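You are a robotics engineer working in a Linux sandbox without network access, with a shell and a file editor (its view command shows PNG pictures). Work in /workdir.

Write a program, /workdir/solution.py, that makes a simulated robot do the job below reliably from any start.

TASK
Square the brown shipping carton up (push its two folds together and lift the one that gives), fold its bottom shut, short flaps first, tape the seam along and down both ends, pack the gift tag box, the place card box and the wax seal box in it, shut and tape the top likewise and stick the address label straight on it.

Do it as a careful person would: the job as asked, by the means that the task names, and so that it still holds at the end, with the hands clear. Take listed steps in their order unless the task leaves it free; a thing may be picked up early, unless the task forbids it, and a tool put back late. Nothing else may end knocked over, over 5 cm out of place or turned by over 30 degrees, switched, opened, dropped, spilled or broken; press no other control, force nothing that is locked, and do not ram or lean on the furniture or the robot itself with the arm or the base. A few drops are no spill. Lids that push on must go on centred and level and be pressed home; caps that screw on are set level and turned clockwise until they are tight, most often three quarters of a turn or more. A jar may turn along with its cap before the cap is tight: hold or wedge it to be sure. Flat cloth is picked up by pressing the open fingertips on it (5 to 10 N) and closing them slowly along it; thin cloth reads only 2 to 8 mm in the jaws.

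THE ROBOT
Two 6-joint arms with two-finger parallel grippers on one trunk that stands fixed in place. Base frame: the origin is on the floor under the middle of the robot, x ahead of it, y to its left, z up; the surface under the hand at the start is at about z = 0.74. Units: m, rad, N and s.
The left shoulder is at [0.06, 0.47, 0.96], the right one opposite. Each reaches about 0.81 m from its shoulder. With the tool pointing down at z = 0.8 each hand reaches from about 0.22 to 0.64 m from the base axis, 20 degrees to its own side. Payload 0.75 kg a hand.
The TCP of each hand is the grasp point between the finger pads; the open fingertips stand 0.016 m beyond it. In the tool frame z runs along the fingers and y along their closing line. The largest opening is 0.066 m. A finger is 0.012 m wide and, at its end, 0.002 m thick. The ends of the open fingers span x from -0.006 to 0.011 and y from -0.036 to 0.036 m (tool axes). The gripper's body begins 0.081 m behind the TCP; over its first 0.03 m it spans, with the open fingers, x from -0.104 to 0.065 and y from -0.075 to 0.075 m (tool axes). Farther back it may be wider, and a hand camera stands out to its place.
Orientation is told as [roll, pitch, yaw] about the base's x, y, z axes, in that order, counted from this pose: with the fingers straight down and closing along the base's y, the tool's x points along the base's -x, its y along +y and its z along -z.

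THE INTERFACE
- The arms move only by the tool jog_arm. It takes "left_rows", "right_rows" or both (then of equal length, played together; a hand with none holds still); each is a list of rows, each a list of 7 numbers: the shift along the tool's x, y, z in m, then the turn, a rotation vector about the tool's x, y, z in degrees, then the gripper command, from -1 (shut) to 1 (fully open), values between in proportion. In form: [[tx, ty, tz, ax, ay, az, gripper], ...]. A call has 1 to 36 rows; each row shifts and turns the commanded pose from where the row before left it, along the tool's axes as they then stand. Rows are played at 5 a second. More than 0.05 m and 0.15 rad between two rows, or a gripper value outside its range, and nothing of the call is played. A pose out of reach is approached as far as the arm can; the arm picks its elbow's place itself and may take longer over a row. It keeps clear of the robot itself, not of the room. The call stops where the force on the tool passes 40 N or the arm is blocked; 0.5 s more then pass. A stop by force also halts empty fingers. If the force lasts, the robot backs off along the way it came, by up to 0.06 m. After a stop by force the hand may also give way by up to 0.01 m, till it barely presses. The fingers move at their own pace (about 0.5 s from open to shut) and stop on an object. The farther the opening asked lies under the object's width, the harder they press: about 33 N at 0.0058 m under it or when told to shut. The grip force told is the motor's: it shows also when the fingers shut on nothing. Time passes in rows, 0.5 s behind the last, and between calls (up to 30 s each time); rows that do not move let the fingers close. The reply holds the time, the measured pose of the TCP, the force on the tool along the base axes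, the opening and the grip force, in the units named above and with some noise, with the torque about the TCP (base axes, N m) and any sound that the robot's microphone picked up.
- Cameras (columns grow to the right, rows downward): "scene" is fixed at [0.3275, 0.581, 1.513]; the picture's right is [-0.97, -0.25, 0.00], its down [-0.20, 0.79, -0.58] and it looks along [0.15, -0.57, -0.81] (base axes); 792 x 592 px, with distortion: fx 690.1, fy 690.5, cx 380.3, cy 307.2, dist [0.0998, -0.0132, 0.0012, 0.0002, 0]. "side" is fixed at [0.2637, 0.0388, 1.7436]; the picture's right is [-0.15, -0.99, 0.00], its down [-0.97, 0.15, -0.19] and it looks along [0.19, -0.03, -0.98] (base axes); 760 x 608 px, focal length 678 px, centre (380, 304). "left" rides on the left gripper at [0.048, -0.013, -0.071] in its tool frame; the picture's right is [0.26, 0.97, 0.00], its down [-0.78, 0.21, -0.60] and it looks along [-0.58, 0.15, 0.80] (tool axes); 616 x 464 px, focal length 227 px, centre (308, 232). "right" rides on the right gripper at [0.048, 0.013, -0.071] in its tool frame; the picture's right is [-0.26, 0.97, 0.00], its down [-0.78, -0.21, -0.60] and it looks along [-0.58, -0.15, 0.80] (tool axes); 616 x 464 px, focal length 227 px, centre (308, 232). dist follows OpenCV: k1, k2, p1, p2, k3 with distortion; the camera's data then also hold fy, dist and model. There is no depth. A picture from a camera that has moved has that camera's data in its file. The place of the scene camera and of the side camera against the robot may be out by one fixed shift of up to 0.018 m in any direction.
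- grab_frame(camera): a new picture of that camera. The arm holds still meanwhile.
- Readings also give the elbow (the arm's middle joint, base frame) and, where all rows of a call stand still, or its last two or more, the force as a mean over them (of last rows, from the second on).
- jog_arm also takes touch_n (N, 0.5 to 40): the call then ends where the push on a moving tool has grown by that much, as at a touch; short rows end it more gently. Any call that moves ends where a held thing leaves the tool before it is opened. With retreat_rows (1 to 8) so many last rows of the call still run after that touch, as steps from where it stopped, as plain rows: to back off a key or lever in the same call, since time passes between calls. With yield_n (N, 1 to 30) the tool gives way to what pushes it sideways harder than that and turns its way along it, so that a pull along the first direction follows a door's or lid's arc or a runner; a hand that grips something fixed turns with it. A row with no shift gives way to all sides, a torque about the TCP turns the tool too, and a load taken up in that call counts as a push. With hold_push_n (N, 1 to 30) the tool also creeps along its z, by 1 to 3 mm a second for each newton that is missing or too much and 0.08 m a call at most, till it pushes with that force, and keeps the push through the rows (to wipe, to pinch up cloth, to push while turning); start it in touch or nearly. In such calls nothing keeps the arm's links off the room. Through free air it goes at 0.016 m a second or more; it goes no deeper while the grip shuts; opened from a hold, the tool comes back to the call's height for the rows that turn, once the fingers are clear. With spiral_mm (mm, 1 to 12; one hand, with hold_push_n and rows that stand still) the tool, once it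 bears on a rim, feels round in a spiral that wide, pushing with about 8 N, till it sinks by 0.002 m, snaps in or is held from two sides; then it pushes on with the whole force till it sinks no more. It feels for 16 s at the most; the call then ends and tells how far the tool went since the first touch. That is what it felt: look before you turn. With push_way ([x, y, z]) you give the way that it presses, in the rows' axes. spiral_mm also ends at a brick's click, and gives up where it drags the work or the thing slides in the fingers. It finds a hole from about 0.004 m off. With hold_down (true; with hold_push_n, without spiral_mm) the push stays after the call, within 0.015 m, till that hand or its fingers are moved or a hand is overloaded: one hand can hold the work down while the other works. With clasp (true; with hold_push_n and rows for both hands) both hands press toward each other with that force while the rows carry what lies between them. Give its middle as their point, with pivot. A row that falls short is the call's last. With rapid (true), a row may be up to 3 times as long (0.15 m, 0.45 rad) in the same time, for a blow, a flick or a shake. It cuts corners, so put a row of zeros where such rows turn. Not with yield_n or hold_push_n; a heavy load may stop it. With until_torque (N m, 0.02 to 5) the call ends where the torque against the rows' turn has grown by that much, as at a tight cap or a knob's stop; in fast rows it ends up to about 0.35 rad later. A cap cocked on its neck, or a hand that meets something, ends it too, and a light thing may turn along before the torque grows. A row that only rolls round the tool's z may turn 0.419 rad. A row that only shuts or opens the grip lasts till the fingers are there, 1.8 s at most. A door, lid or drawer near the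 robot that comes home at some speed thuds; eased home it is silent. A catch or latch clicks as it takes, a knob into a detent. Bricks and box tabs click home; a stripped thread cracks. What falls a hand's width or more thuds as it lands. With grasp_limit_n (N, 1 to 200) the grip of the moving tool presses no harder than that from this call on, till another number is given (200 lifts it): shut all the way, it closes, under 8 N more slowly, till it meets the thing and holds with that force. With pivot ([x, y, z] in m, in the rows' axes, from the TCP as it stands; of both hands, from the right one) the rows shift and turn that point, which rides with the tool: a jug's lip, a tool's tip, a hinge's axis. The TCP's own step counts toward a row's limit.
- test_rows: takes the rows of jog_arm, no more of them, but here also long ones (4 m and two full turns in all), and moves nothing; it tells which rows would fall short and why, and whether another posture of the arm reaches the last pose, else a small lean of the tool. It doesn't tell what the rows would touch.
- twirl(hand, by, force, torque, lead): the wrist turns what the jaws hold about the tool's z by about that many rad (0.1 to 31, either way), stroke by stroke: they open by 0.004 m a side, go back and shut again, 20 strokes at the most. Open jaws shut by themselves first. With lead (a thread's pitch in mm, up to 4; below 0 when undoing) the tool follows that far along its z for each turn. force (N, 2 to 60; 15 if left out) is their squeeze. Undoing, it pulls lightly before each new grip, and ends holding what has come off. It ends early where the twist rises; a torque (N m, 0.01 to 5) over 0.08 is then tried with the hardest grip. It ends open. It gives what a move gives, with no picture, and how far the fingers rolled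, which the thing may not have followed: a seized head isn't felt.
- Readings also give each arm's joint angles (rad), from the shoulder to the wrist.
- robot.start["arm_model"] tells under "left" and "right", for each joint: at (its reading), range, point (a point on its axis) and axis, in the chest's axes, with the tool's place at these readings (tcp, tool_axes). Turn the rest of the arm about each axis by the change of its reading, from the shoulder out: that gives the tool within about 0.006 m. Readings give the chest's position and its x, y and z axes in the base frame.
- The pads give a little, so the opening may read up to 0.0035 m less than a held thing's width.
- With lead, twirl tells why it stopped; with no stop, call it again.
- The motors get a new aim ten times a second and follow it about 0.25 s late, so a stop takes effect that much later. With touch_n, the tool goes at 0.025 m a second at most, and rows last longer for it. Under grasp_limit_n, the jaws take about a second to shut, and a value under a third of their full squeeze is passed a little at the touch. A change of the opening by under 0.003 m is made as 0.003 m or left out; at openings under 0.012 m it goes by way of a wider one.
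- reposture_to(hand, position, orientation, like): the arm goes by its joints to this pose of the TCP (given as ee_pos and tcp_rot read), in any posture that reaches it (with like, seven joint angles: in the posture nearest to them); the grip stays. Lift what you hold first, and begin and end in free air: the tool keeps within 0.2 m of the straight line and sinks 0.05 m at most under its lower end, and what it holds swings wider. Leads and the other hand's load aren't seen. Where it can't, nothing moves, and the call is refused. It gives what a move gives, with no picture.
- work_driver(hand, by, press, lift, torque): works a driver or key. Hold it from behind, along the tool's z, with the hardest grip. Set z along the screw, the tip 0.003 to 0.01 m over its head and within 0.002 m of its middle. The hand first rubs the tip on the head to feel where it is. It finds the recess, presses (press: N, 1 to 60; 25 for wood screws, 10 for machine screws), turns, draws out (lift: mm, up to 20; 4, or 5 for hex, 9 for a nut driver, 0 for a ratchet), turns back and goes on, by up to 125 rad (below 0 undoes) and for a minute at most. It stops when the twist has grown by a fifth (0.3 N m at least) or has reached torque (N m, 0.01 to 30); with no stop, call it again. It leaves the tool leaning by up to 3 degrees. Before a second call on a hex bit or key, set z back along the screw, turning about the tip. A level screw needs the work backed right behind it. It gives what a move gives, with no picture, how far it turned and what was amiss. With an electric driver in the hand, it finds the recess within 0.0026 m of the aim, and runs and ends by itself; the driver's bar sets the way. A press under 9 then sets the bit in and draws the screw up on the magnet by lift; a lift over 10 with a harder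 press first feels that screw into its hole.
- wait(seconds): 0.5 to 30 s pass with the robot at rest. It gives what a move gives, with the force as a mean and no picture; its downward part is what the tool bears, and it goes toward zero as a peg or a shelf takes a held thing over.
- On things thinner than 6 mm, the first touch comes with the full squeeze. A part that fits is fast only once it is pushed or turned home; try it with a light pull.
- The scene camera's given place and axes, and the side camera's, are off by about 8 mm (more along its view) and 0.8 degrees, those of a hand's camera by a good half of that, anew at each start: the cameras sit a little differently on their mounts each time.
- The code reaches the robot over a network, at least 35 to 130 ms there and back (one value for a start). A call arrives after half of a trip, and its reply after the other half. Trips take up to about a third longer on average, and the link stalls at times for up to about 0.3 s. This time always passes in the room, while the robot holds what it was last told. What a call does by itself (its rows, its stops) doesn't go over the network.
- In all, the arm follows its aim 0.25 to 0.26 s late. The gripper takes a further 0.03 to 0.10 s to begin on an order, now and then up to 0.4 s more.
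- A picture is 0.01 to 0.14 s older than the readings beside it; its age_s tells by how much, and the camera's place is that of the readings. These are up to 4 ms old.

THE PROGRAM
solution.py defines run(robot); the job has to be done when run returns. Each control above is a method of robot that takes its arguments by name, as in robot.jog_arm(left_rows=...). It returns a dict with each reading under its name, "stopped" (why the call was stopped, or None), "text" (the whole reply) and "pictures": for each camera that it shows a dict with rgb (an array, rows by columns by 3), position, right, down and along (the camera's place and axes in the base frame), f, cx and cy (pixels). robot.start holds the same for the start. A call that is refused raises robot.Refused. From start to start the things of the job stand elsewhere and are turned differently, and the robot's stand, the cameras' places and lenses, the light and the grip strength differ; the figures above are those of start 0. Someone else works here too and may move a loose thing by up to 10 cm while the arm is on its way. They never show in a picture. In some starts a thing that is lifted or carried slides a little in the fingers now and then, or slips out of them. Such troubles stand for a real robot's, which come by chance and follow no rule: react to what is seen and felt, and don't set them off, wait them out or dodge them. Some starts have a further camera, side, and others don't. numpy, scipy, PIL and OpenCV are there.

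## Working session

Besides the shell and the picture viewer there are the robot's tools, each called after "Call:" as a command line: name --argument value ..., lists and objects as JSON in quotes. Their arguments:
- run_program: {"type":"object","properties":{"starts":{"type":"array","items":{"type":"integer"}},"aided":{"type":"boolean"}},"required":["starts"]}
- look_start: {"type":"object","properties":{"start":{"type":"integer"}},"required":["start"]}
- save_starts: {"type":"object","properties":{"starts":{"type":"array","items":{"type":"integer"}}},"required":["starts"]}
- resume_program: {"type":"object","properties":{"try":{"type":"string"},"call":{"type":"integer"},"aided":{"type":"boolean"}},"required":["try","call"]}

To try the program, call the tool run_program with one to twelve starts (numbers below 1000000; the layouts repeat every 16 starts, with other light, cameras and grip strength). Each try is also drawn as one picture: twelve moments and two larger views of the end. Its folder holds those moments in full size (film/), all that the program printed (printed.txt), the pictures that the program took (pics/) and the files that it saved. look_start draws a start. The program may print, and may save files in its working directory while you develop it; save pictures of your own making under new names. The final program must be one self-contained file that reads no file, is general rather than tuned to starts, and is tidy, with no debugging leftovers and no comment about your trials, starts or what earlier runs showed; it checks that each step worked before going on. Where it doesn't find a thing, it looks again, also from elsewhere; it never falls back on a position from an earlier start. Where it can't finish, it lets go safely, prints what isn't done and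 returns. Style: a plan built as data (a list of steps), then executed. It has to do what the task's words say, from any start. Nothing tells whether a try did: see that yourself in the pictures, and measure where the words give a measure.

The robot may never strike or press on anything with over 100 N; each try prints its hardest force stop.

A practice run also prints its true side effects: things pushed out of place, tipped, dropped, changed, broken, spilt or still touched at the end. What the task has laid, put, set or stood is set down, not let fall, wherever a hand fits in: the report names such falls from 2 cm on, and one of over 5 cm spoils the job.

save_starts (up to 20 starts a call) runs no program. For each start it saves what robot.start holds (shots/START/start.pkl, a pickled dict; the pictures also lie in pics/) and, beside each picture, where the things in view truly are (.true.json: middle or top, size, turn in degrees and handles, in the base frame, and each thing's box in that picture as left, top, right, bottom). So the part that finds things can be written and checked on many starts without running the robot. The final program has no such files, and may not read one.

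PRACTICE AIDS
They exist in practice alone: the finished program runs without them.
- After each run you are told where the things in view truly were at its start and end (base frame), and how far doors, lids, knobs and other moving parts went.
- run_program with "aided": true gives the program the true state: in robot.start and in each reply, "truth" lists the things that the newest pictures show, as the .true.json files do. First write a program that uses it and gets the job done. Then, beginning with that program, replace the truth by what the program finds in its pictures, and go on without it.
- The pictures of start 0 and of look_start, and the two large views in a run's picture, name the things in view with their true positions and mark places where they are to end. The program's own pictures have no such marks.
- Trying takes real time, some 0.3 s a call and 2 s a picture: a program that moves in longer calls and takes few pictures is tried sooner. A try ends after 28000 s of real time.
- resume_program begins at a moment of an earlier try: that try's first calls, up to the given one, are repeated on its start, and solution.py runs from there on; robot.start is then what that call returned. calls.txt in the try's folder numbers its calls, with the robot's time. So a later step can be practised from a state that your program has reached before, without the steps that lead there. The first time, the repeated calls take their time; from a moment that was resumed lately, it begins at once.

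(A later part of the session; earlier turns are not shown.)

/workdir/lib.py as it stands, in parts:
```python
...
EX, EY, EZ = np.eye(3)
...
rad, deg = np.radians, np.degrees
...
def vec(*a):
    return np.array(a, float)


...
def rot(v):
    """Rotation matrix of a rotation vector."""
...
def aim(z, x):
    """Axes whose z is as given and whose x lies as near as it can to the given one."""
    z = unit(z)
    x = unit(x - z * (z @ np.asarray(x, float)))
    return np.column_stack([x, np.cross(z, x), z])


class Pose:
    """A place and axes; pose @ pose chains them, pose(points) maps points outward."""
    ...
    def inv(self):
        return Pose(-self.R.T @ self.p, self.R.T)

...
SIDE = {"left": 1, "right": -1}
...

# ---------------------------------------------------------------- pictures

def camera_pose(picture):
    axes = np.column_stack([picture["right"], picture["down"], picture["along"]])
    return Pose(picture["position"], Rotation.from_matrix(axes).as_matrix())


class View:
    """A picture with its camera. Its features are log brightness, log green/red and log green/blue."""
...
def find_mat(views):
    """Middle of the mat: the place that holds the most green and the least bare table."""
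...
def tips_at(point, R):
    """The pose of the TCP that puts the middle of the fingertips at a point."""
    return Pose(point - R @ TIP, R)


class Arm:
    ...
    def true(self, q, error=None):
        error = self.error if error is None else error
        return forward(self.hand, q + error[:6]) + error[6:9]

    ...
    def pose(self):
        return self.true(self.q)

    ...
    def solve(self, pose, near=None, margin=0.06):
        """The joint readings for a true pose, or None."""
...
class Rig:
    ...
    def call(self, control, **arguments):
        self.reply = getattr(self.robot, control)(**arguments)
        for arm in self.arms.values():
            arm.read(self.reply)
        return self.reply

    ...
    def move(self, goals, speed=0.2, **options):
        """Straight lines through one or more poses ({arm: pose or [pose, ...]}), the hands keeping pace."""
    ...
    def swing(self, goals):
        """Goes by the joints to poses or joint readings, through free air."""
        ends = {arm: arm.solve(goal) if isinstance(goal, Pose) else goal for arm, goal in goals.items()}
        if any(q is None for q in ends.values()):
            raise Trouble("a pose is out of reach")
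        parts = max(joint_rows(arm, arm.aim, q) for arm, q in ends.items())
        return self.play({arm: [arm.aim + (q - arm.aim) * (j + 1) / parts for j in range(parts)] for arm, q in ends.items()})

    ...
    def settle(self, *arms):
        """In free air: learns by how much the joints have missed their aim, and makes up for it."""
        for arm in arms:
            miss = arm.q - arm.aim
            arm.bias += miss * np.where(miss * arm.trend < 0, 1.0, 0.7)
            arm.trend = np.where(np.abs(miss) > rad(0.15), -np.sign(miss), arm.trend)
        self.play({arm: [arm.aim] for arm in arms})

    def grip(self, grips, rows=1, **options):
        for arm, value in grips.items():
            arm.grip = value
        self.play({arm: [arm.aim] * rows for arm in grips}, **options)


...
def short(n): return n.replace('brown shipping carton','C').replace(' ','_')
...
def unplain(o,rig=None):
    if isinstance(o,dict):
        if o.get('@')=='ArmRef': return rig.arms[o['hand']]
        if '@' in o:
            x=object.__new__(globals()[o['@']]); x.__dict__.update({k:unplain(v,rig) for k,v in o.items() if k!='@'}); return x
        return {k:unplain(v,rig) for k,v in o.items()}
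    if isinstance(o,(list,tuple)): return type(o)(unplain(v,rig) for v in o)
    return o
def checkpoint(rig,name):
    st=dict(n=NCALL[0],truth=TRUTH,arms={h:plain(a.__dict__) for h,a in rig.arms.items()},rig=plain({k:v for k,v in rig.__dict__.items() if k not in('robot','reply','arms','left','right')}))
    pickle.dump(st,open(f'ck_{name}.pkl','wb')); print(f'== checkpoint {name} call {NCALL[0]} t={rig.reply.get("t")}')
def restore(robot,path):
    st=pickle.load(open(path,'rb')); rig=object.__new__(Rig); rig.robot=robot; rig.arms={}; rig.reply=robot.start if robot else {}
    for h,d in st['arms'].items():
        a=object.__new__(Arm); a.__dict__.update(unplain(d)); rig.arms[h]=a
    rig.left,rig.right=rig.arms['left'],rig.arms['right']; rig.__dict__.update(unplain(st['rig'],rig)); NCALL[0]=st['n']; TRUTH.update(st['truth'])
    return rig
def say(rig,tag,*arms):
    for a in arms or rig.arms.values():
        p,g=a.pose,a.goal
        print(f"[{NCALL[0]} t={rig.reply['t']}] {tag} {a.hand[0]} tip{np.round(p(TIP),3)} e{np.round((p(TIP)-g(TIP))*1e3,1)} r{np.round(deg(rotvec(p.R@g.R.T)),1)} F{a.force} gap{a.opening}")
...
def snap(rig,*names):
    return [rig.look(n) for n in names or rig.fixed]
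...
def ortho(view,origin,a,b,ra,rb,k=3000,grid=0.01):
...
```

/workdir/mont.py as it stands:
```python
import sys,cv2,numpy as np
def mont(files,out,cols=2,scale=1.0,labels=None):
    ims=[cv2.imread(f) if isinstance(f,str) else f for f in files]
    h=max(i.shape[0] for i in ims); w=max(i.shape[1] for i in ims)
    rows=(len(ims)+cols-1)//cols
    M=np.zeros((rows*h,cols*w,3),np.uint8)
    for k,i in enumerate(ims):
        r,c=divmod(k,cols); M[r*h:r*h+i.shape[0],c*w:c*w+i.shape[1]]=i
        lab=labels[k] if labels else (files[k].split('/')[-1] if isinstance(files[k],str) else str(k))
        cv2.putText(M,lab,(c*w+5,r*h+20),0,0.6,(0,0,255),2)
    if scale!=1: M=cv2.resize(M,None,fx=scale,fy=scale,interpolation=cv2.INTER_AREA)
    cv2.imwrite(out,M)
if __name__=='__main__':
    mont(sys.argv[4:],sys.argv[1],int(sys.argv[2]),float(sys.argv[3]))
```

Call:
resume_program --try "022_start15" --call 47 --aided true

```text
start 15: the program ran to its end; ended at 233 s after 24 calls; force stops 0; side effects: order front bottom is still touched; picture: runs/023_start15/film.png
truly, at the start (base frame, m): brown shipping carton middle [0.482, 0.034, 0.742], turned -87.0 degrees; gift tag box middle [0.605, -0.354, 0.764], turned -165.0 degrees; brown shipping carton inside top [0.443, 0.032, 0.818], turned -87.0 degrees; place card box middle [0.462, -0.381, 0.763], turned -165.0 degrees; wax seal box middle [0.513, -0.29, 0.766], turned -165.0 degrees; address label middle [0.383, 0.266, 0.815], turned -103.0 degrees; brown shipping carton left bottom flap middle [0.401, 0.06, 0.748], turned to 0.0 degrees (shut 90.0, open 0.0); brown shipping carton front bottom flap middle [0.399, 0.029, 0.742], turned to 0.0 degrees (shut 90.0, open 0.0); brown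 shipping carton left wall middle [0.481, 0.064, 0.748], turned to 2.0 degrees (shut 90.0, open 0.0); label feeder middle [0.427, 0.256, 0.777], turned -103.0 degrees; brown shipping carton back bottom flap middle [0.406, -0.12, 0.751], turned to 0.0 degrees (shut 90.0, open 0.0); brown shipping carton left top flap middle [0.561, 0.068, 0.748], turned to 0.0 degrees (shut 90.0, open 0.0); brown shipping carton front top flap middle [0.566, 0.038, 0.742], turned to 0.0 degrees (shut 90.0, open 0.0); brown shipping carton back wall middle [0.49, -0.116, 0.751], turned to 178.0 degrees (shut 90.0, open 0.0); brown shipping carton back top flap middle [0.574, -0.112, 0.751], turned to 0.0 degrees (shut 90.0, open 0.0); red tape gun middle [0.58, 0.33, 0.769], turned -90.0 degrees
truly, at the end (base frame, m): brown shipping carton middle [0.491, 0.035, 0.742], turned -88.0 degrees; gift tag box middle [0.605, -0.354, 0.764], turned -165.0 degrees; brown shipping carton inside top [0.451, 0.033, 0.819], turned -88.0 degrees; place card box middle [0.462, -0.381, 0.763], turned -165.0 degrees; wax seal box middle [0.513, -0.29, 0.766], turned -165.0 degrees; address label middle [0.383, 0.266, 0.815], turned -103.0 degrees; brown shipping carton front bottom flap middle [0.407, 0.032, 0.742], turned to -0.0 degrees (shut 90.0, open 0.0); brown shipping carton right bottom flap middle [0.417, -0.112, 0.808], turned to 0.0 degrees (shut 90.0, open 0.0); brown shipping carton right wall middle [0.497, -0.109, 0.808], turned to 60.2 degrees (shut 90.0, open 0.0); brown shipping carton left bottom flap middle [0.408, 0.101, 0.81], turned to 0.0 degrees (shut 90.0, open 0.0); brown shipping carton back bottom flap middle [0.41, -0.043, 0.876], turned to 0.0 degrees (shut 90.0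, open 0.0); brown shipping carton right top flap middle [0.576, -0.105, 0.808], turned to 0.0 degrees (shut 90.0, open 0.0); brown shipping carton left wall middle [0.488, 0.104, 0.81], turned to 60.2 degrees (shut 90.0, open 0.0); order board middle [0.525, -0.344, 0.744], turned -165.0 degrees; brown shipping carton back wall middle [0.494, -0.039, 0.876], turned to 119.8 degrees (shut 90.0, open 0.0); brown shipping carton back top flap middle [0.577, -0.036, 0.876], turned to 0.0 degrees (shut 90.0, open 0.0)
truly, parts that move: brown shipping carton left bottom flap turns from 90 (shut) to 0 (open) degrees: 0 at the start, 0 to 0 on the way, 0 at the end; brown shipping carton front bottom flap turns from 90 (shut) to 0 (open) degrees: 0 at the start, 0 to 0.4 on the way, -0 at the end; brown shipping carton left wall turns from 90 (shut) to 0 (open) degrees: 2 at the start, 2 to 110.9 on the way, 60.2 at the end; brown shipping carton back bottom flap turns from 90 (shut) to 0 (open) degrees: 0 at the start, 0 to 0 on the way, 0 at the end; brown shipping carton left top flap turns from 90 (shut) to 0 (open) degrees: 0 at the start, 0 to 0 on the way, 0 at the end; brown shipping carton front top flap turns from 90 (shut) to 0 (open) degrees: 0 at the start, 0 to 0 on the way, -0 at the end; brown shipping carton back wall turns from 90 (shut) to 0 (open) degrees: 178 at the start, 69.1 to 178 on the way, 119.8 at the end; brown shipping carton back top flap turns from 90 (shut) to 0 (open) degrees: 0 at the start, 0 to 0 on the way, 0 at the end
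```

```bash
cd /workdir; ./last | cut -c1-150
```

```text
## runs/023_start15
[48 t=53.2] to110 r tip[ 0.461 -0.031  0.873] e[ 0.3 -0.4  0.9] r[-0.1  0.1 -0.1] F[-6.7 -7.2  3.6] gap0.0
    109.9 [0.45, 0.034, 0.818] -88.0 backB=0 backT=0 backW=70 frontB=-0 frontT=0 leftB=0 leftW=110 rightB=-0 rightT=-0 rightW=110
   rest 45.2 55.4
   rest5 45.2
[51 t=63.2] to110 r tip[ 0.461 -0.03   0.873] e[0.  0.2 1.1] r[-0.  -0.1  0.1] F[-8.7 -6.1  3.5] gap0.0
    110.1 [0.45, 0.034, 0.818] -88.0 backB=0 backT=0 backW=70 frontB=-0 frontT=0 leftB=0 leftW=110 rightB=-0 rightT=-0 rightW=110
   rest 57.0 70.1
   rest5 57.0
[55 t=77.9] to110 r tip[ 0.46  -0.029  0.873] e[-0.2  0.8  0.9] r[ 0.1 -0.   0.3] F[-6.6 -5.5  3. ] gap0.0
    110.4 [0.45, 0.034, 0.819] -88.0 backB=0 backT=0 backW=70 frontB=-0 frontT=0 leftB=0 leftW=110 rightB=-0 rightT=-0 rightW=110
   rest 59.6 88.8
   rest5 59.6
[59 t=96.6] to110 r tip[ 0.46  -0.029  0.872] e[-0.4  0.9  0.6] r[ 0.2 -0.1  0.2] F[-8.5 -5.8  2.6] gap0.0
    110.5 [0.451, 0.033, 0.818] -88.0 backB=0 backT=0 backW=70 frontB=-0 frontT=0 leftB=0 leftW=110 rightB=-0 rightT=-0 rightW=110
   rest 60.0 115.7
   rest5 60.0
[63 t=123.5] to110 r tip[ 0.46  -0.03   0.873] e[-0.4  0.3  1.6] r[-0.  -0.1  0.2] F[-7.8 -7.   2.7] gap0.0
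    110.2 [0.451, 0.033, 0.819] -88.0 backB=0 backT=0 backW=70 frontB=-0 frontT=0 leftB=0 leftW=110 rightB=-0 rightT=-0 rightW=110
   rest 60.0 156.3
   rest5 60.0
[67 t=164.2] to110 r tip[ 0.459 -0.03   0.873] e[-2.  -0.   1.1] r[ 0.1 -0.2  0.2] F[-6.9 -6.5  2. ] gap0.0
    110.1 [0.451, 0.033, 0.819] -88.0 backB=0 backT=0 backW=70 frontB=-0 frontT=0 leftB=0 leftW=110 rightB=-0 rightT=-0 rightW=110
   rest 60.2 227.7
   rest5 60.2
== checkpoint set call 71 t=233.3
ls: cannot access 'runs/023_start15/im': No such file or directory
```

```bash
cd /workdir
cat > t.py <<'E'
from lib import *
import pickle
V=unplain(pickle.load(open('runs/019_start15/views.pkl','rb')))
ims=[]
G=vec(0.58,0.33,0.769)
for i in (3,4,5,6):
    v=V[i][0]; cv2.imwrite(f'v/g{i}.png',cv2.resize(v.rgb[...,::-1],None,fx=1.3,fy=1.3,interpolation=cv2.INTER_CUBIC)); print(v.pose.p)
rig=restore(None,'runs/017_start15/ck_cal.pkl')
print(rig.fixed['side'].p, rig.mat)
v=V[0][0]
cv2.imwrite('v/o1.png',ortho(V[3][0],vec(0.58,0.33,0.794),-EY,EX,(-0.18,0.19),(-0.09,0.09),3400))
E
python3 t.py; python3 mont.py v/a.png 2 0.9 v/g3.png v/g4.png v/g5.png v/g6.png
```

```text
[0.5552 0.3317 0.994 ]
[0.5343 0.2098 0.8822]
[0.4926 0.4127 0.8912]
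[0.4831 0.13   0.8631]
[ 0.1017 -0.0749  2.0268] [ 0.52 -0.02  0.74]
```

View /workdir/v/a.png

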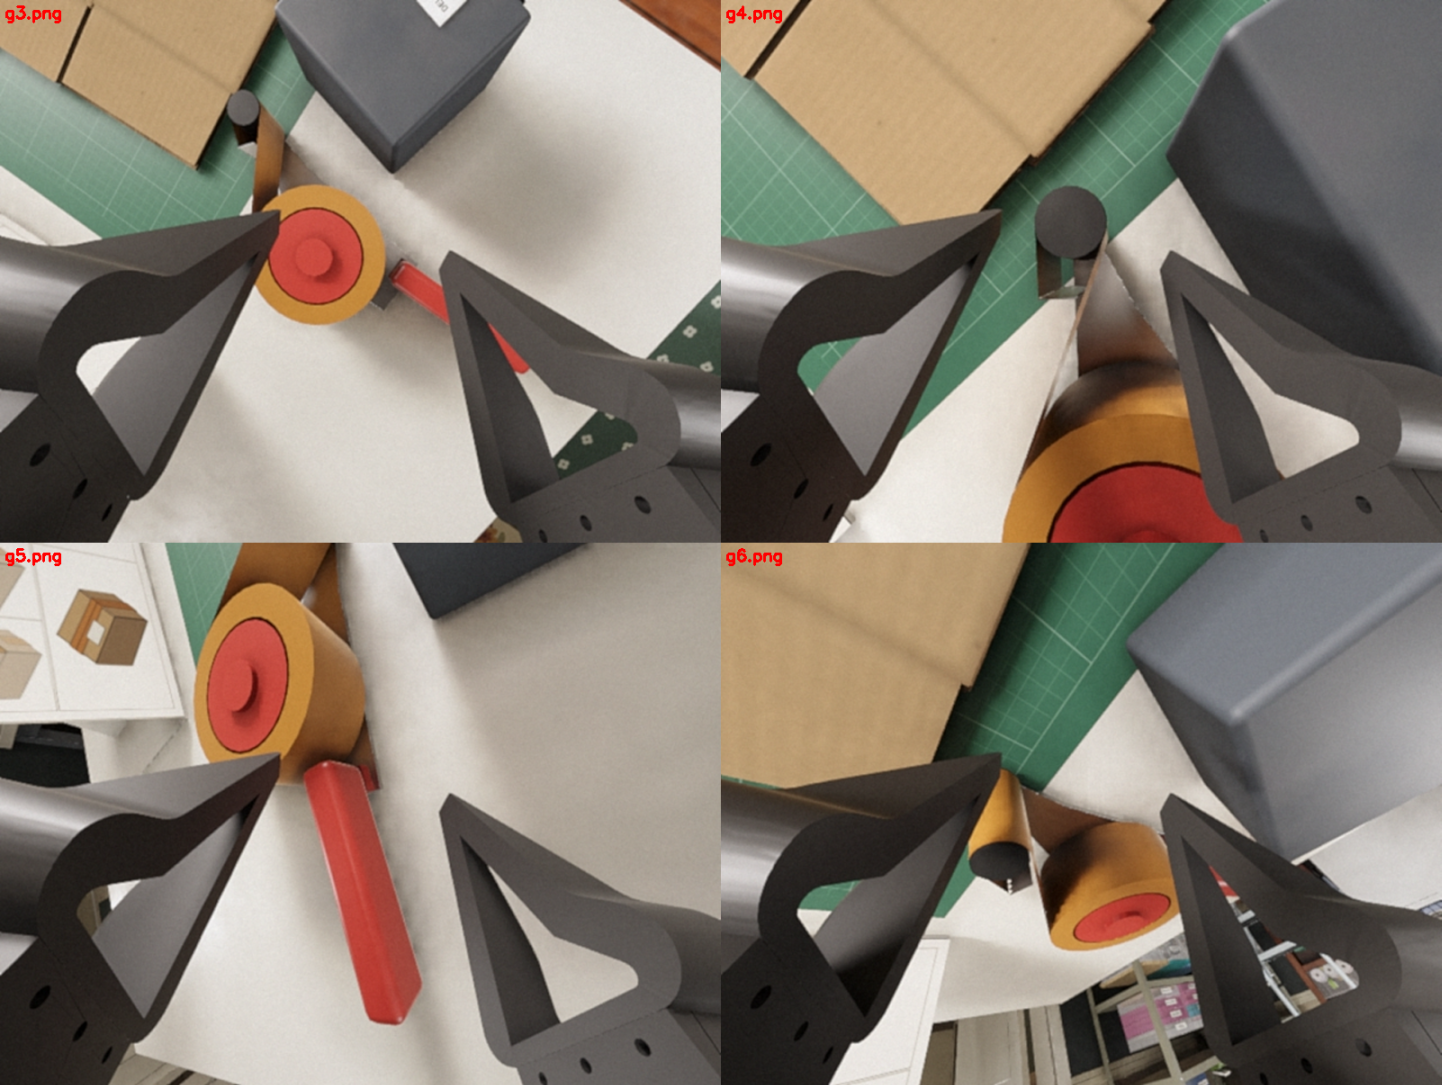

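View /workdir/v/o1.png

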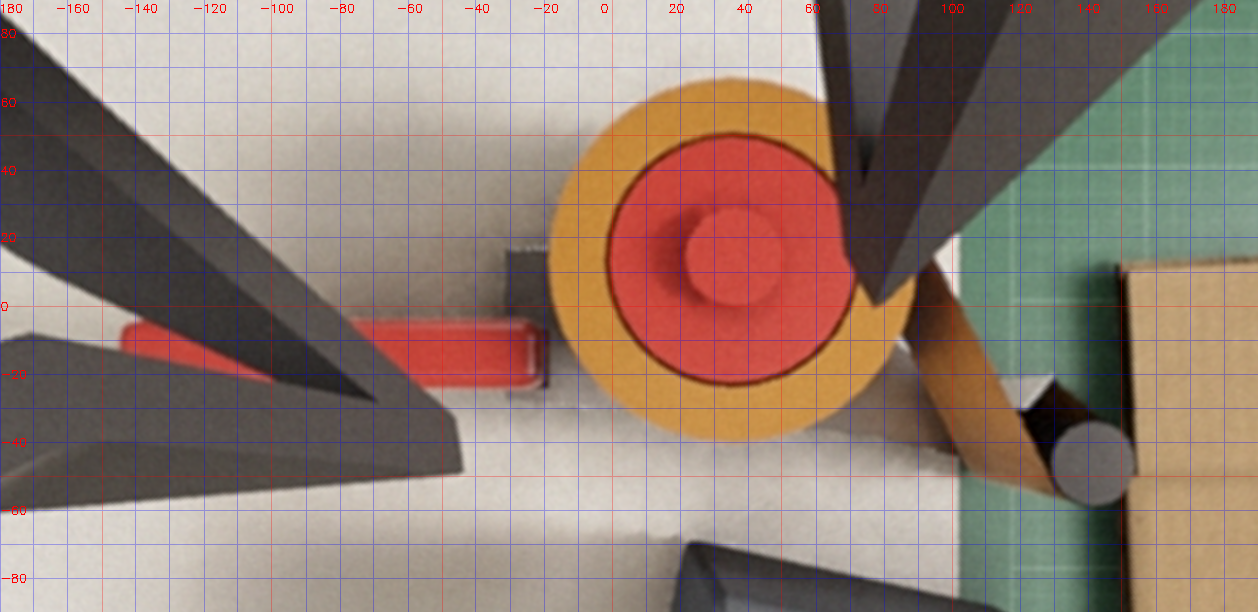

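```bash
cd /workdir
cat > t.py <<'E'
from lib import *
import pickle,json,glob
ims=[]
for s in range(16):
    st=pickle.load(open(f'shots/{s}/start.pkl','rb'))
    T={}
    for f in glob.glob(f'shots/{s}/pics/*.true.json'):
        for t in json.load(open(f))['things']: T[short(t['name'])]=t
    vs=[View(n,p,camera_pose(p)) for n,p in st['pictures'].items() if n not in SIDE]
    m=find_mat(vs)
    g=T.get('red_tape_gun'); f=T.get('label_feeder'); b=T.get('order_board')
    def s3(t): return None if t is None else (np.round(t['middle'][:2],3).tolist(),t.get('yaw'))
    print(s,'mat',np.round(m[:2],3),'gun',s3(g),'feeder',s3(f),'board',s3(b))
    v=[v for v in vs if v.name=='side'][0]
    im=ortho(v,vec(0,0,0.76),-EY,EX,(-0.72,0.62),(0.15,0.95),290,0.1); cv2.putText(im,str(s),(30,40),0,0.8,(0,0,255),2); ims.append(im)
cv2.imwrite('v/a.png',np.vstack([np.hstack(ims[i:i+4]) for i in range(0,16,4)]))
print(T['red_tape_gun'])
E
python3 t.py
```

```text
Traceback (most recent call last):
  File "/workdir/t.py", line 13, in <module>
    print(s,'mat',np.round(m[:2],3),'gun',s3(g),'feeder',s3(f),'board',s3(b))
                                                         ~~^^^
  File "/workdir/t.py", line 12, in s3
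    def s3(t): return None if t is None else (np.round(t['middle'][:2],3).tolist(),t.get('yaw'))
                                                       ~^^^^^^^^^^
KeyError: 'middle'
```

View /workdir/v/a.png

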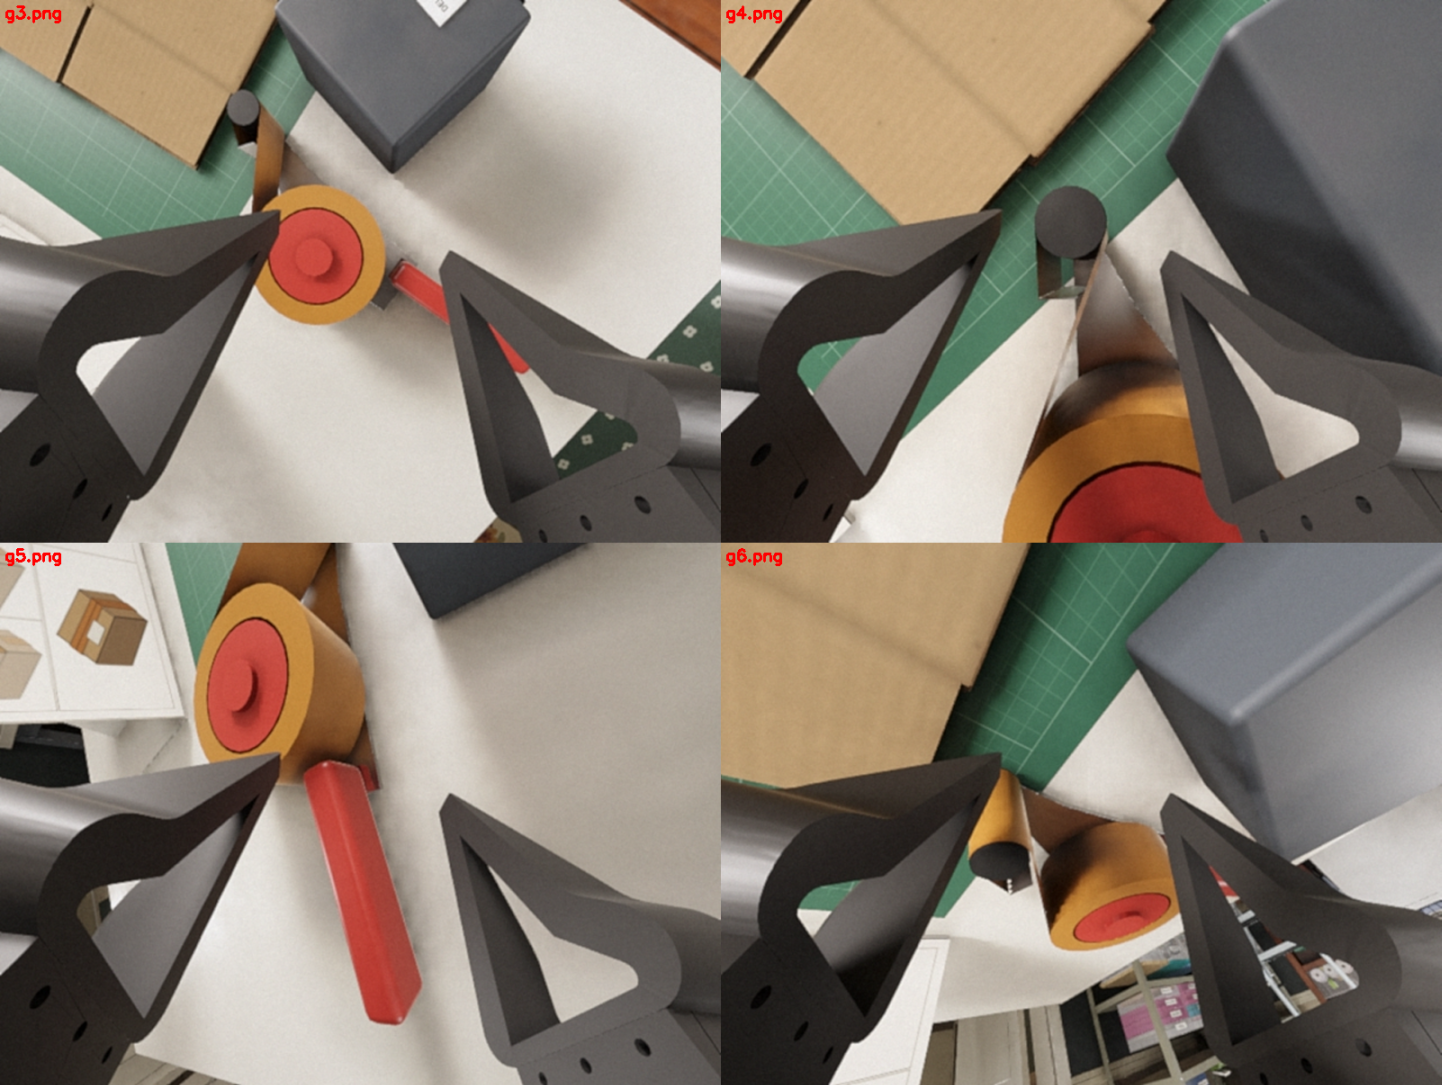

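```bash
cd /workdir; python3 - <<'E'
import json
for t in json.load(open('shots/15/pics/000_scene.true.json'))['things'][:30]:
    if 'gun' in t['name'] or 'label' in t['name'] or 'left wall' in t['name'] or 'wax' in t['name']: print(t)
E
sed -i "s/t\['middle'\]\[:2\]/(t.get('centre') or t.get('center') or t.get('pos') or t.get('top'))[:2]/" t.py; python3 t.py 2>&1 | tail -18
```

```text
{'name': 'wax seal box', 'centre': [0.513, -0.29, 0.766], 'size': [0.045, 0.06, 0.036], 'yaw': -165.0, 'tilt': 0, 'foot_top_z': [0.748, 0.784], 'box': [402, 129, 433, 173]}
{'name': 'address label', 'centre': [0.383, 0.266, 0.815], 'size': [0.05, 0.076, 0.0], 'yaw': -103.0, 'tilt': 0, 'foot_top_z': [0.815, 0.816], 'box': [347, 493, 434, 575]}
{'name': 'brown shipping carton left wall', 'centre': [0.481, 0.064, 0.748], 'moves': 'turns', 'axis': [-1.0, -0.05, 0.0], 'pivot': [0.485, -0.011, 0.749], 'now': 2.0, 'shut_open': [90.0, 0.0], 'box': [316, 310, 410, 429]}
{'name': 'label feeder', 'centre': [0.427, 0.256, 0.777], 'size': [0.12, 0.118, 0.075], 'yaw': -103.0, 'tilt': 0, 'foot_top_z': [0.74, 0.815], 'box': [277, 440, 425, 600]}
{'name': 'red tape gun', 'centre': [0.58, 0.33, 0.769], 'size': [0.307, 0.125, 0.058], 'yaw': -90.0, 'tilt': 0, 'foot_top_z': [0.74, 0.798], 'handles': [[0.563, 0.424, 0.769]], 'box': [150, 421, 304, 619]}
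0 mat [0.52  0.096] gun None feeder ([0.418, 0.366], -90.0) board ([0.522, -0.31], 73.0)
1 mat [0.608 0.136] gun None feeder ([0.492, 0.478], -76.0) board ([0.584, -0.286], 154.0)
2 mat [0.564 0.08 ] gun None feeder ([0.48, 0.341], -79.0) board ([0.467, -0.299], -111.0)
3 mat [0.52  0.092] gun None feeder ([0.372, 0.328], -80.0) board None
4 mat [0.476 0.08 ] gun None feeder None board None
5 mat [0.48  0.076] gun None feeder ([0.34, 0.347], -73.0) board ([0.455, -0.332], -17.0)
6 mat [ 0.452 -0.072] gun None feeder ([0.347, 0.257], -118.0) board None
7 mat [0.5   0.032] gun None feeder ([0.369, 0.35], -81.0) board None
8 mat [ 0.452 -0.068] gun ([0.516, 0.278], -88.0) feeder ([0.343, 0.22], -111.0) board ([0.393, -0.491], -111.0)
9 mat [ 0.472 -0.004] gun None feeder ([0.366, 0.241], -100.0) board ([0.415, -0.402], -104.0)
10 mat [0.512 0.032] gun None feeder ([0.368, 0.286], -94.0) board ([0.455, -0.36], 53.0)
11 mat [0.564 0.036] gun None feeder ([0.468, 0.276], -60.0) board None
12 mat [0.456 0.08 ] gun None feeder ([0.343, 0.376], -108.0) board None
13 mat [ 0.516 -0.028] gun None feeder None board ([0.452, -0.406], 62.0)
14 mat [ 0.524 -0.02 ] gun None feeder ([0.405, 0.264], -107.0) board ([0.477, -0.376], -23.0)
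15 mat [ 0.52 -0.02] gun ([0.58, 0.33], -90.0) feeder ([0.427, 0.256], -103.0) board None
{'name': 'red tape gun', 'centre': [0.58, 0.33, 0.769], 'size': [0.307, 0.125, 0.058], 'yaw': -90.0, 'tilt': 0, 'foot_top_z': [0.74, 0.798], 'handles': [[0.563, 0.424, 0.769]], 'box': [338, 236, 427, 309]}
```

View /workdir/v/a.png

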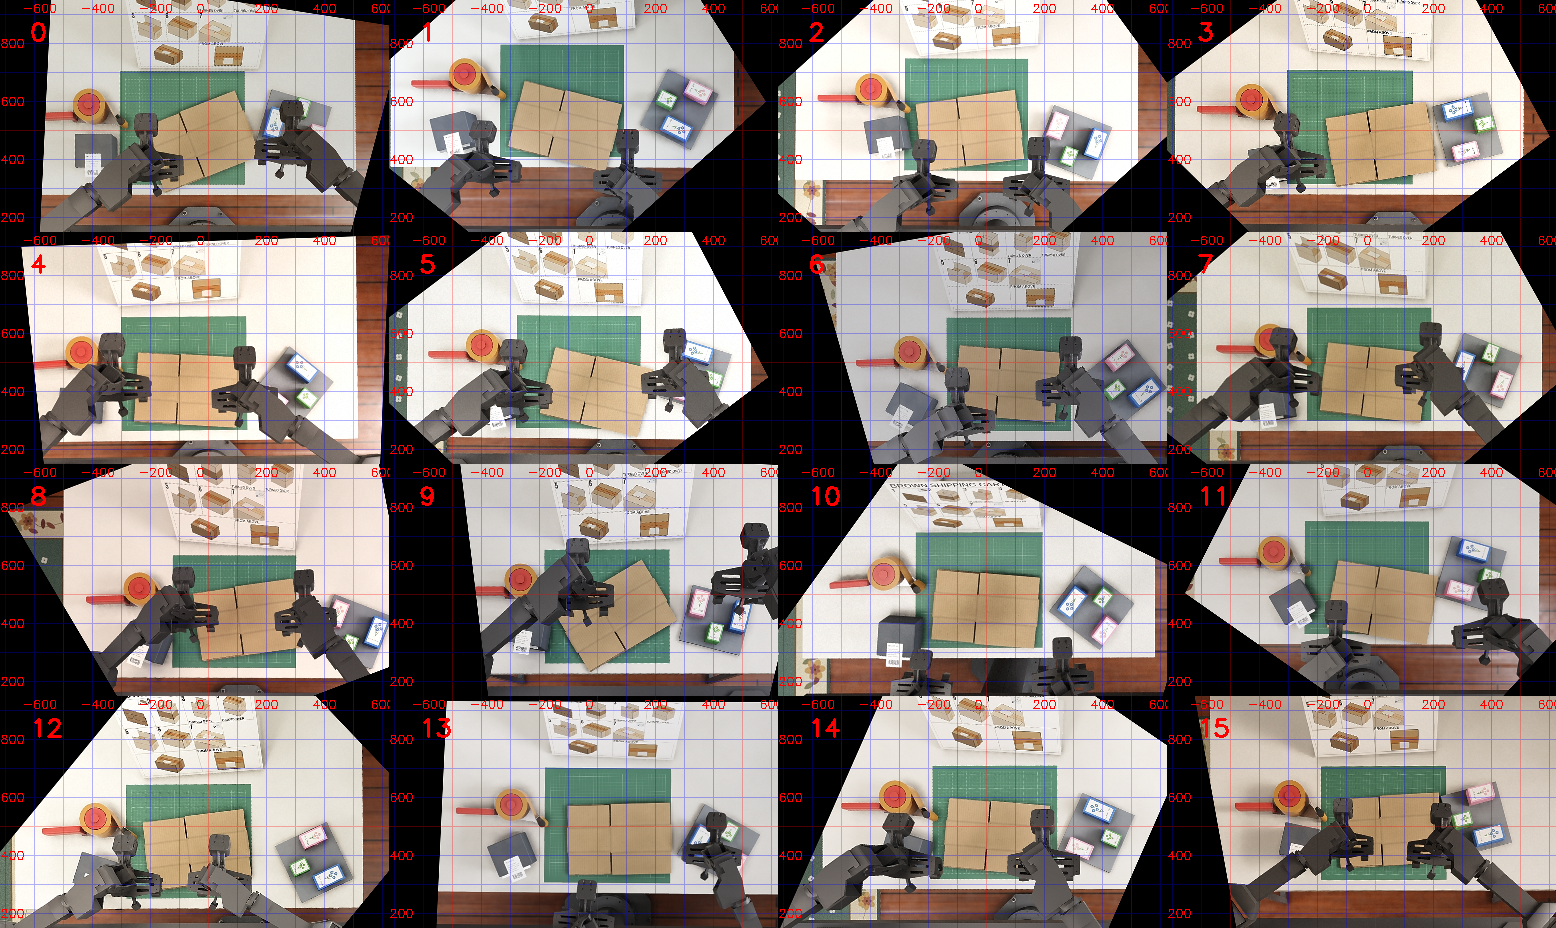

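```bash
cd /workdir; cat > e.py <<'E'
RESUME='/workdir/runs/017_start15/ck_cal.pkl'
ROLLER=vec(0.106,-0.060,0)
def main(rig):
    L,R=rig.left,rig.right
    G=Pose(vec(0.594,0.295,0.769),rot(rad(-90)*EZ))
    H=Pose(vec(-0.084,-0.029,-0.007),aim(-EZ,-EX))
    def tg(tag): g=TRUTH['red_tape_gun']; print('   gun',tag,g['centre'],g['yaw'],g['tilt'],g['call'],'model',np.round((L.pose@H.inv())((-0.035,-0.01,0)),3))
    L.grip=0.4
    rig.swing({L:G@H+0.1*EZ}); rig.move({L:G@H+0.045*EZ}); rig.settle(L); rig.move({L:G@H},0.1); say(rig,'at',L); snap(rig,'left','side'); tg('before')
    rig.grip({L:-1},4); say(rig,'shut',L); print(rig.reply['left_grip_force']); snap(rig,'scene'); tg('held')
    rig.move({L:G@H+0.12*EZ},0.1); say(rig,'up',L); print(np.round(deg(L.q-L.aim),2)); snap(rig,'left','scene'); tg('up')
    rig.call('wait',seconds=3); tg('wait')
    def gun(p,phi,t=EX):
        a=-(np.cos(rad(phi))*t+np.sin(rad(phi))*EZ); c=np.cross(EZ,t)
        Rg=np.column_stack([a,np.cross(c,a),c]); return Pose(p-Rg@ROLLER,Rg)@H
    rig.move({L:gun(vec(0.42,0.1,0.86),90)},0.15); say(rig,'vertical',L); print(np.round(deg(L.q-L.aim),2),np.round(L.q,2)); snap(rig,'left','scene','side'); tg('vert')
    rig.H=H
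    checkpoint(rig,'gun')
E
./mk e.py
```

```text
(no output)
```

Call:
resume_program --try "017_start15" --call 28 --aided true

```text
start 15: the program ran to its end; ended at 46 s after 12 calls; force stops 0; side effects: order gun is still touched; picture: runs/024_start15/film.png
truly, at the start (base frame, m): brown shipping carton middle [0.482, 0.034, 0.742], turned -87.0 degrees; gift tag box middle [0.605, -0.354, 0.764], turned -165.0 degrees; brown shipping carton inside top [0.443, 0.032, 0.818], turned -87.0 degrees; place card box middle [0.462, -0.381, 0.763], turned -165.0 degrees; wax seal box middle [0.513, -0.29, 0.766], turned -165.0 degrees; address label middle [0.383, 0.266, 0.815], turned -103.0 degrees; brown shipping carton left bottom flap middle [0.401, 0.06, 0.748], turned to 0.0 degrees (shut 90.0, open 0.0); brown shipping carton front bottom flap middle [0.399, 0.029, 0.742], turned to 0.0 degrees (shut 90.0, open 0.0); brown shipping carton left wall middle [0.481, 0.064, 0.748], turned to 2.0 degrees (shut 90.0, open 0.0); label feeder middle [0.427, 0.256, 0.777], turned -103.0 degrees; brown shipping carton back bottom flap middle [0.406, -0.12, 0.751], turned to 0.0 degrees (shut 90.0, open 0.0); brown shipping carton left top flap middle [0.561, 0.068, 0.748], turned to 0.0 degrees (shut 90.0, open 0.0); brown shipping carton front top flap middle [0.566, 0.038, 0.742], turned to 0.0 degrees (shut 90.0, open 0.0); brown shipping carton back wall middle [0.49, -0.116, 0.751], turned to 178.0 degrees (shut 90.0, open 0.0); brown shipping carton back top flap middle [0.574, -0.112, 0.751], turned to 0.0 degrees (shut 90.0, open 0.0); red tape gun middle [0.58, 0.33, 0.769], turned -90.0 degrees
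truly, at the end (base frame, m): brown shipping carton middle [0.482, 0.034, 0.742], turned -87.0 degrees; gift tag box middle [0.605, -0.354, 0.764], turned -165.0 degrees; brown shipping carton inside top [0.443, 0.032, 0.818], turned -87.0 degrees; place card box middle [0.462, -0.381, 0.763], turned -165.0 degrees; wax seal box middle [0.513, -0.29, 0.766], turned -165.0 degrees; address label middle [0.383, 0.266, 0.815], turned -103.0 degrees; red tape gun middle [0.577, 0.332, 0.849], turned -91.0 degrees; label feeder middle [0.427, 0.256, 0.777], turned -103.0 degrees; brown shipping carton left top flap middle [0.561, 0.068, 0.748], turned to 0.0 degrees (shut 90.0, open 0.0); brown shipping carton left wall middle [0.481, 0.064, 0.748], turned to 2.0 degrees (shut 90.0, open 0.0); brown shipping carton front top flap middle [0.566, 0.038, 0.742], turned to 0.0 degrees (shut 90.0, open 0.0); brown shipping carton left bottom flap middle [0.401, 0.06, 0.748], turned to 0.0 degrees (shut 90.0, open 0.0); brown shipping carton front bottom flap middle [0.399, 0.029, 0.742], turned to 0.0 degrees (shut 90.0, open 0.0)
truly, parts that move: brown shipping carton left bottom flap turns from 90 (shut) to 0 (open) degrees: 0 at the start, 0 to 0 on the way, 0 at the end; brown shipping carton front bottom flap turns from 90 (shut) to 0 (open) degrees: 0 at the start, 0 to 0 on the way, 0 at the end; brown shipping carton left wall turns from 90 (shut) to 0 (open) degrees: 2 at the start, 2 to 2 on the way, 2 at the end; brown shipping carton back bottom flap turns from 90 (shut) to 0 (open) degrees: 0 at the start, 0 to 0 on the way, 0 at the end; brown shipping carton left top flap turns from 90 (shut) to 0 (open) degrees: 0 at the start, 0 to 0 on the way, 0 at the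 end; brown shipping carton front top flap turns from 90 (shut) to 0 (open) degrees: 0 at the start, 0 to 0 on the way, 0 at the end; brown shipping carton back wall turns from 90 (shut) to 0 (open) degrees: 178 at the start, 178 to 178 on the way, 178 at the end; brown shipping carton back top flap turns from 90 (shut) to 0 (open) degrees: 0 at the start, 0 to 0 on the way, 0 at the end
```

```bash
cd /workdir; ./last | cut -c1-170; d=$(ls -d runs/* | tail -1); python3 mont.py v/a.png 3 0.65 $d/im/*left.png $d/im/*scene.png
```

```text
## runs/024_start15
[32 t=37.7] at l tip[0.566 0.383 0.747] e[0.8 0.4 0.6] r[-0.1 -0.1 -0.3] F[ 2.5 -1.   4. ] gap0.0459
   gun before [0.58, 0.33, 0.769] -90.0 0 34 model [0.584 0.33  0.77 ]
[35 t=39.7] shut l tip[0.566 0.383 0.746] e[ 0.9  0.5 -0.1] r[-0.1 -0.2 -0.3] F[-0.3  0.   5.7] gap0.0217
32.9
   gun held [0.58, 0.331, 0.769] -90.0 0 36 model [0.585 0.33  0.769]
[37 t=41.7] up l tip[0.563 0.385 0.857] e[-2.2  1.7 -8.8] r[ 0.1  1.1 -0.1] F[  2.4  -0.5 -10.5] gap0.0217
[-0.2   0.91  0.15  0.13  0.03 -0.38]
   gun up [0.576, 0.332, 0.847] -91.0 35 39 model [0.582 0.332 0.88 ]
   gun wait [0.577, 0.332, 0.849] -91.0 36 40 model [0.583 0.331 0.882]
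Traceback (most recent call last):
  File "solution.py", line 795, in run
    try: main(rig)
         ~~~~^^^^^
  File "solution.py", line 829, in main
    rig.move({L:gun(vec(0.42,0.1,0.86),90)},0.15); say(rig,'vertical',L); print(np.round(deg(L.q-L.aim),2),np.round(L.q,2)); snap(rig,'left','scene','side'); tg('vert')
    ~~~~~~~~^^^^^^^^^^^^^^^^^^^^^^^^^^^^^^^^^^^^^
  File "solution.py", line 481, in move
    return self.follow(paths, **options)
           ~~~~~~~~~~~^^^^^^^^^^^^^^^^^^
  File "solution.py", line 461, in follow
    raise Trouble(f"the {arm.hand} hand can't reach {np.round(pose.p, 3)}")
<run_path>.Trouble: the left hand can't reach [0.49  0.256 0.954]
033_left.png 034_side.png 036_scene.png 038_left.png 039_scene.png 
```

View /workdir/v/a.png

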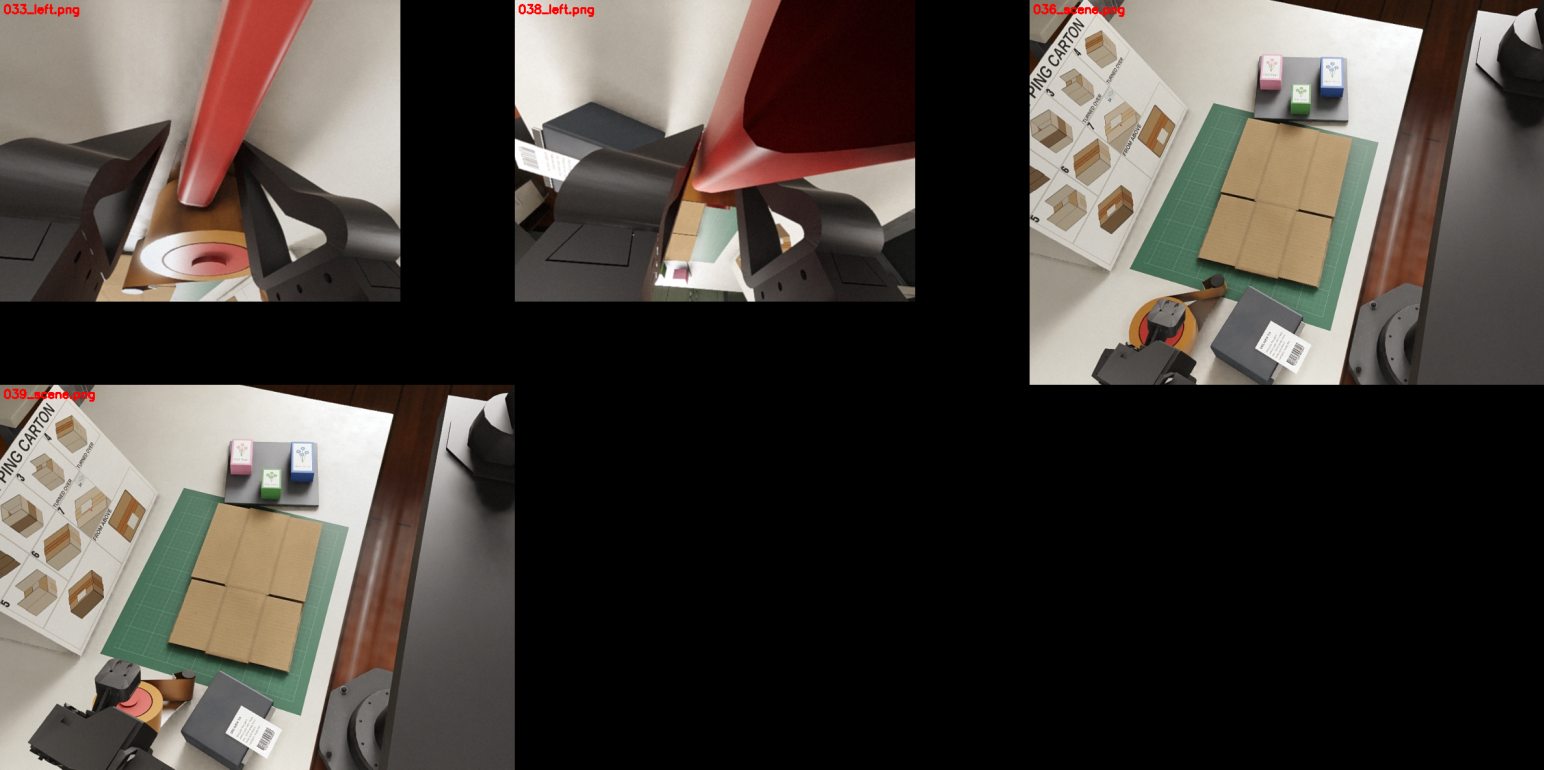

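```bash
cd /workdir
cat > e.py <<'E'
RESUME='/workdir/runs/017_start15/ck_cal.pkl'
ROLLER=vec(0.106,-0.060,0)
def main(rig):
    L,R=rig.left,rig.right
    G=Pose(vec(0.594,0.295,0.769),rot(rad(-90)*EZ))
    ga=rad(42); z=vec(np.sin(ga),0,-np.cos(ga))
    H=tips_at(vec(-0.072,-0.029,-0.018),aim(z,-EX))
    def tg(tag): g=TRUTH['red_tape_gun']; print('   gun',tag,g['centre'],g['yaw'],g['tilt'],g['call'],'model',np.round((L.pose@H.inv())((-0.035,-0.014,0)),3))
    L.grip=0.4
    rig.swing({L:G@H+0.1*EZ}); rig.move({L:G@H+0.045*EZ}); rig.settle(L); rig.move({L:G@H},0.1); say(rig,'at',L); snap(rig,'left','side'); tg('before')
    rig.grip({L:-1},4); say(rig,'shut',L); print(rig.reply['left_grip_force']); tg('held')
    L.load=(0.35,H.inv()((-0.005,-0.008,-0.003)))
    rig.move({L:G@H+0.14*EZ},0.1); say(rig,'up',L); print(np.round(deg(L.q-L.aim),2)); snap(rig,'left','scene'); tg('up')
    rig.call('wait',seconds=3); tg('wait')
    def gun(p,phi,t=EY):
        a=-(np.cos(rad(phi))*t+np.sin(rad(phi))*EZ); c=np.cross(EZ,t)
        Rg=np.column_stack([a,np.cross(c,a),c]); return Pose(p-Rg@ROLLER,Rg)@H
    print(np.round(L.q,2),L.solve(gun(vec(0.49,-0.08,0.86),30)))
    rig.move({L:G@H+vec(-0.08,-0.1,0.2)})
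    rig.swing({L:gun(vec(0.49,-0.08,0.86),30)}); say(rig,'upright',L); print(np.round(deg(L.q-L.aim),2),np.round(L.q,2)); snap(rig,'left','scene','side'); tg('vert')
    rig.H=H
    checkpoint(rig,'gun')
E
./mk e.py
```

```text
(no output)
```

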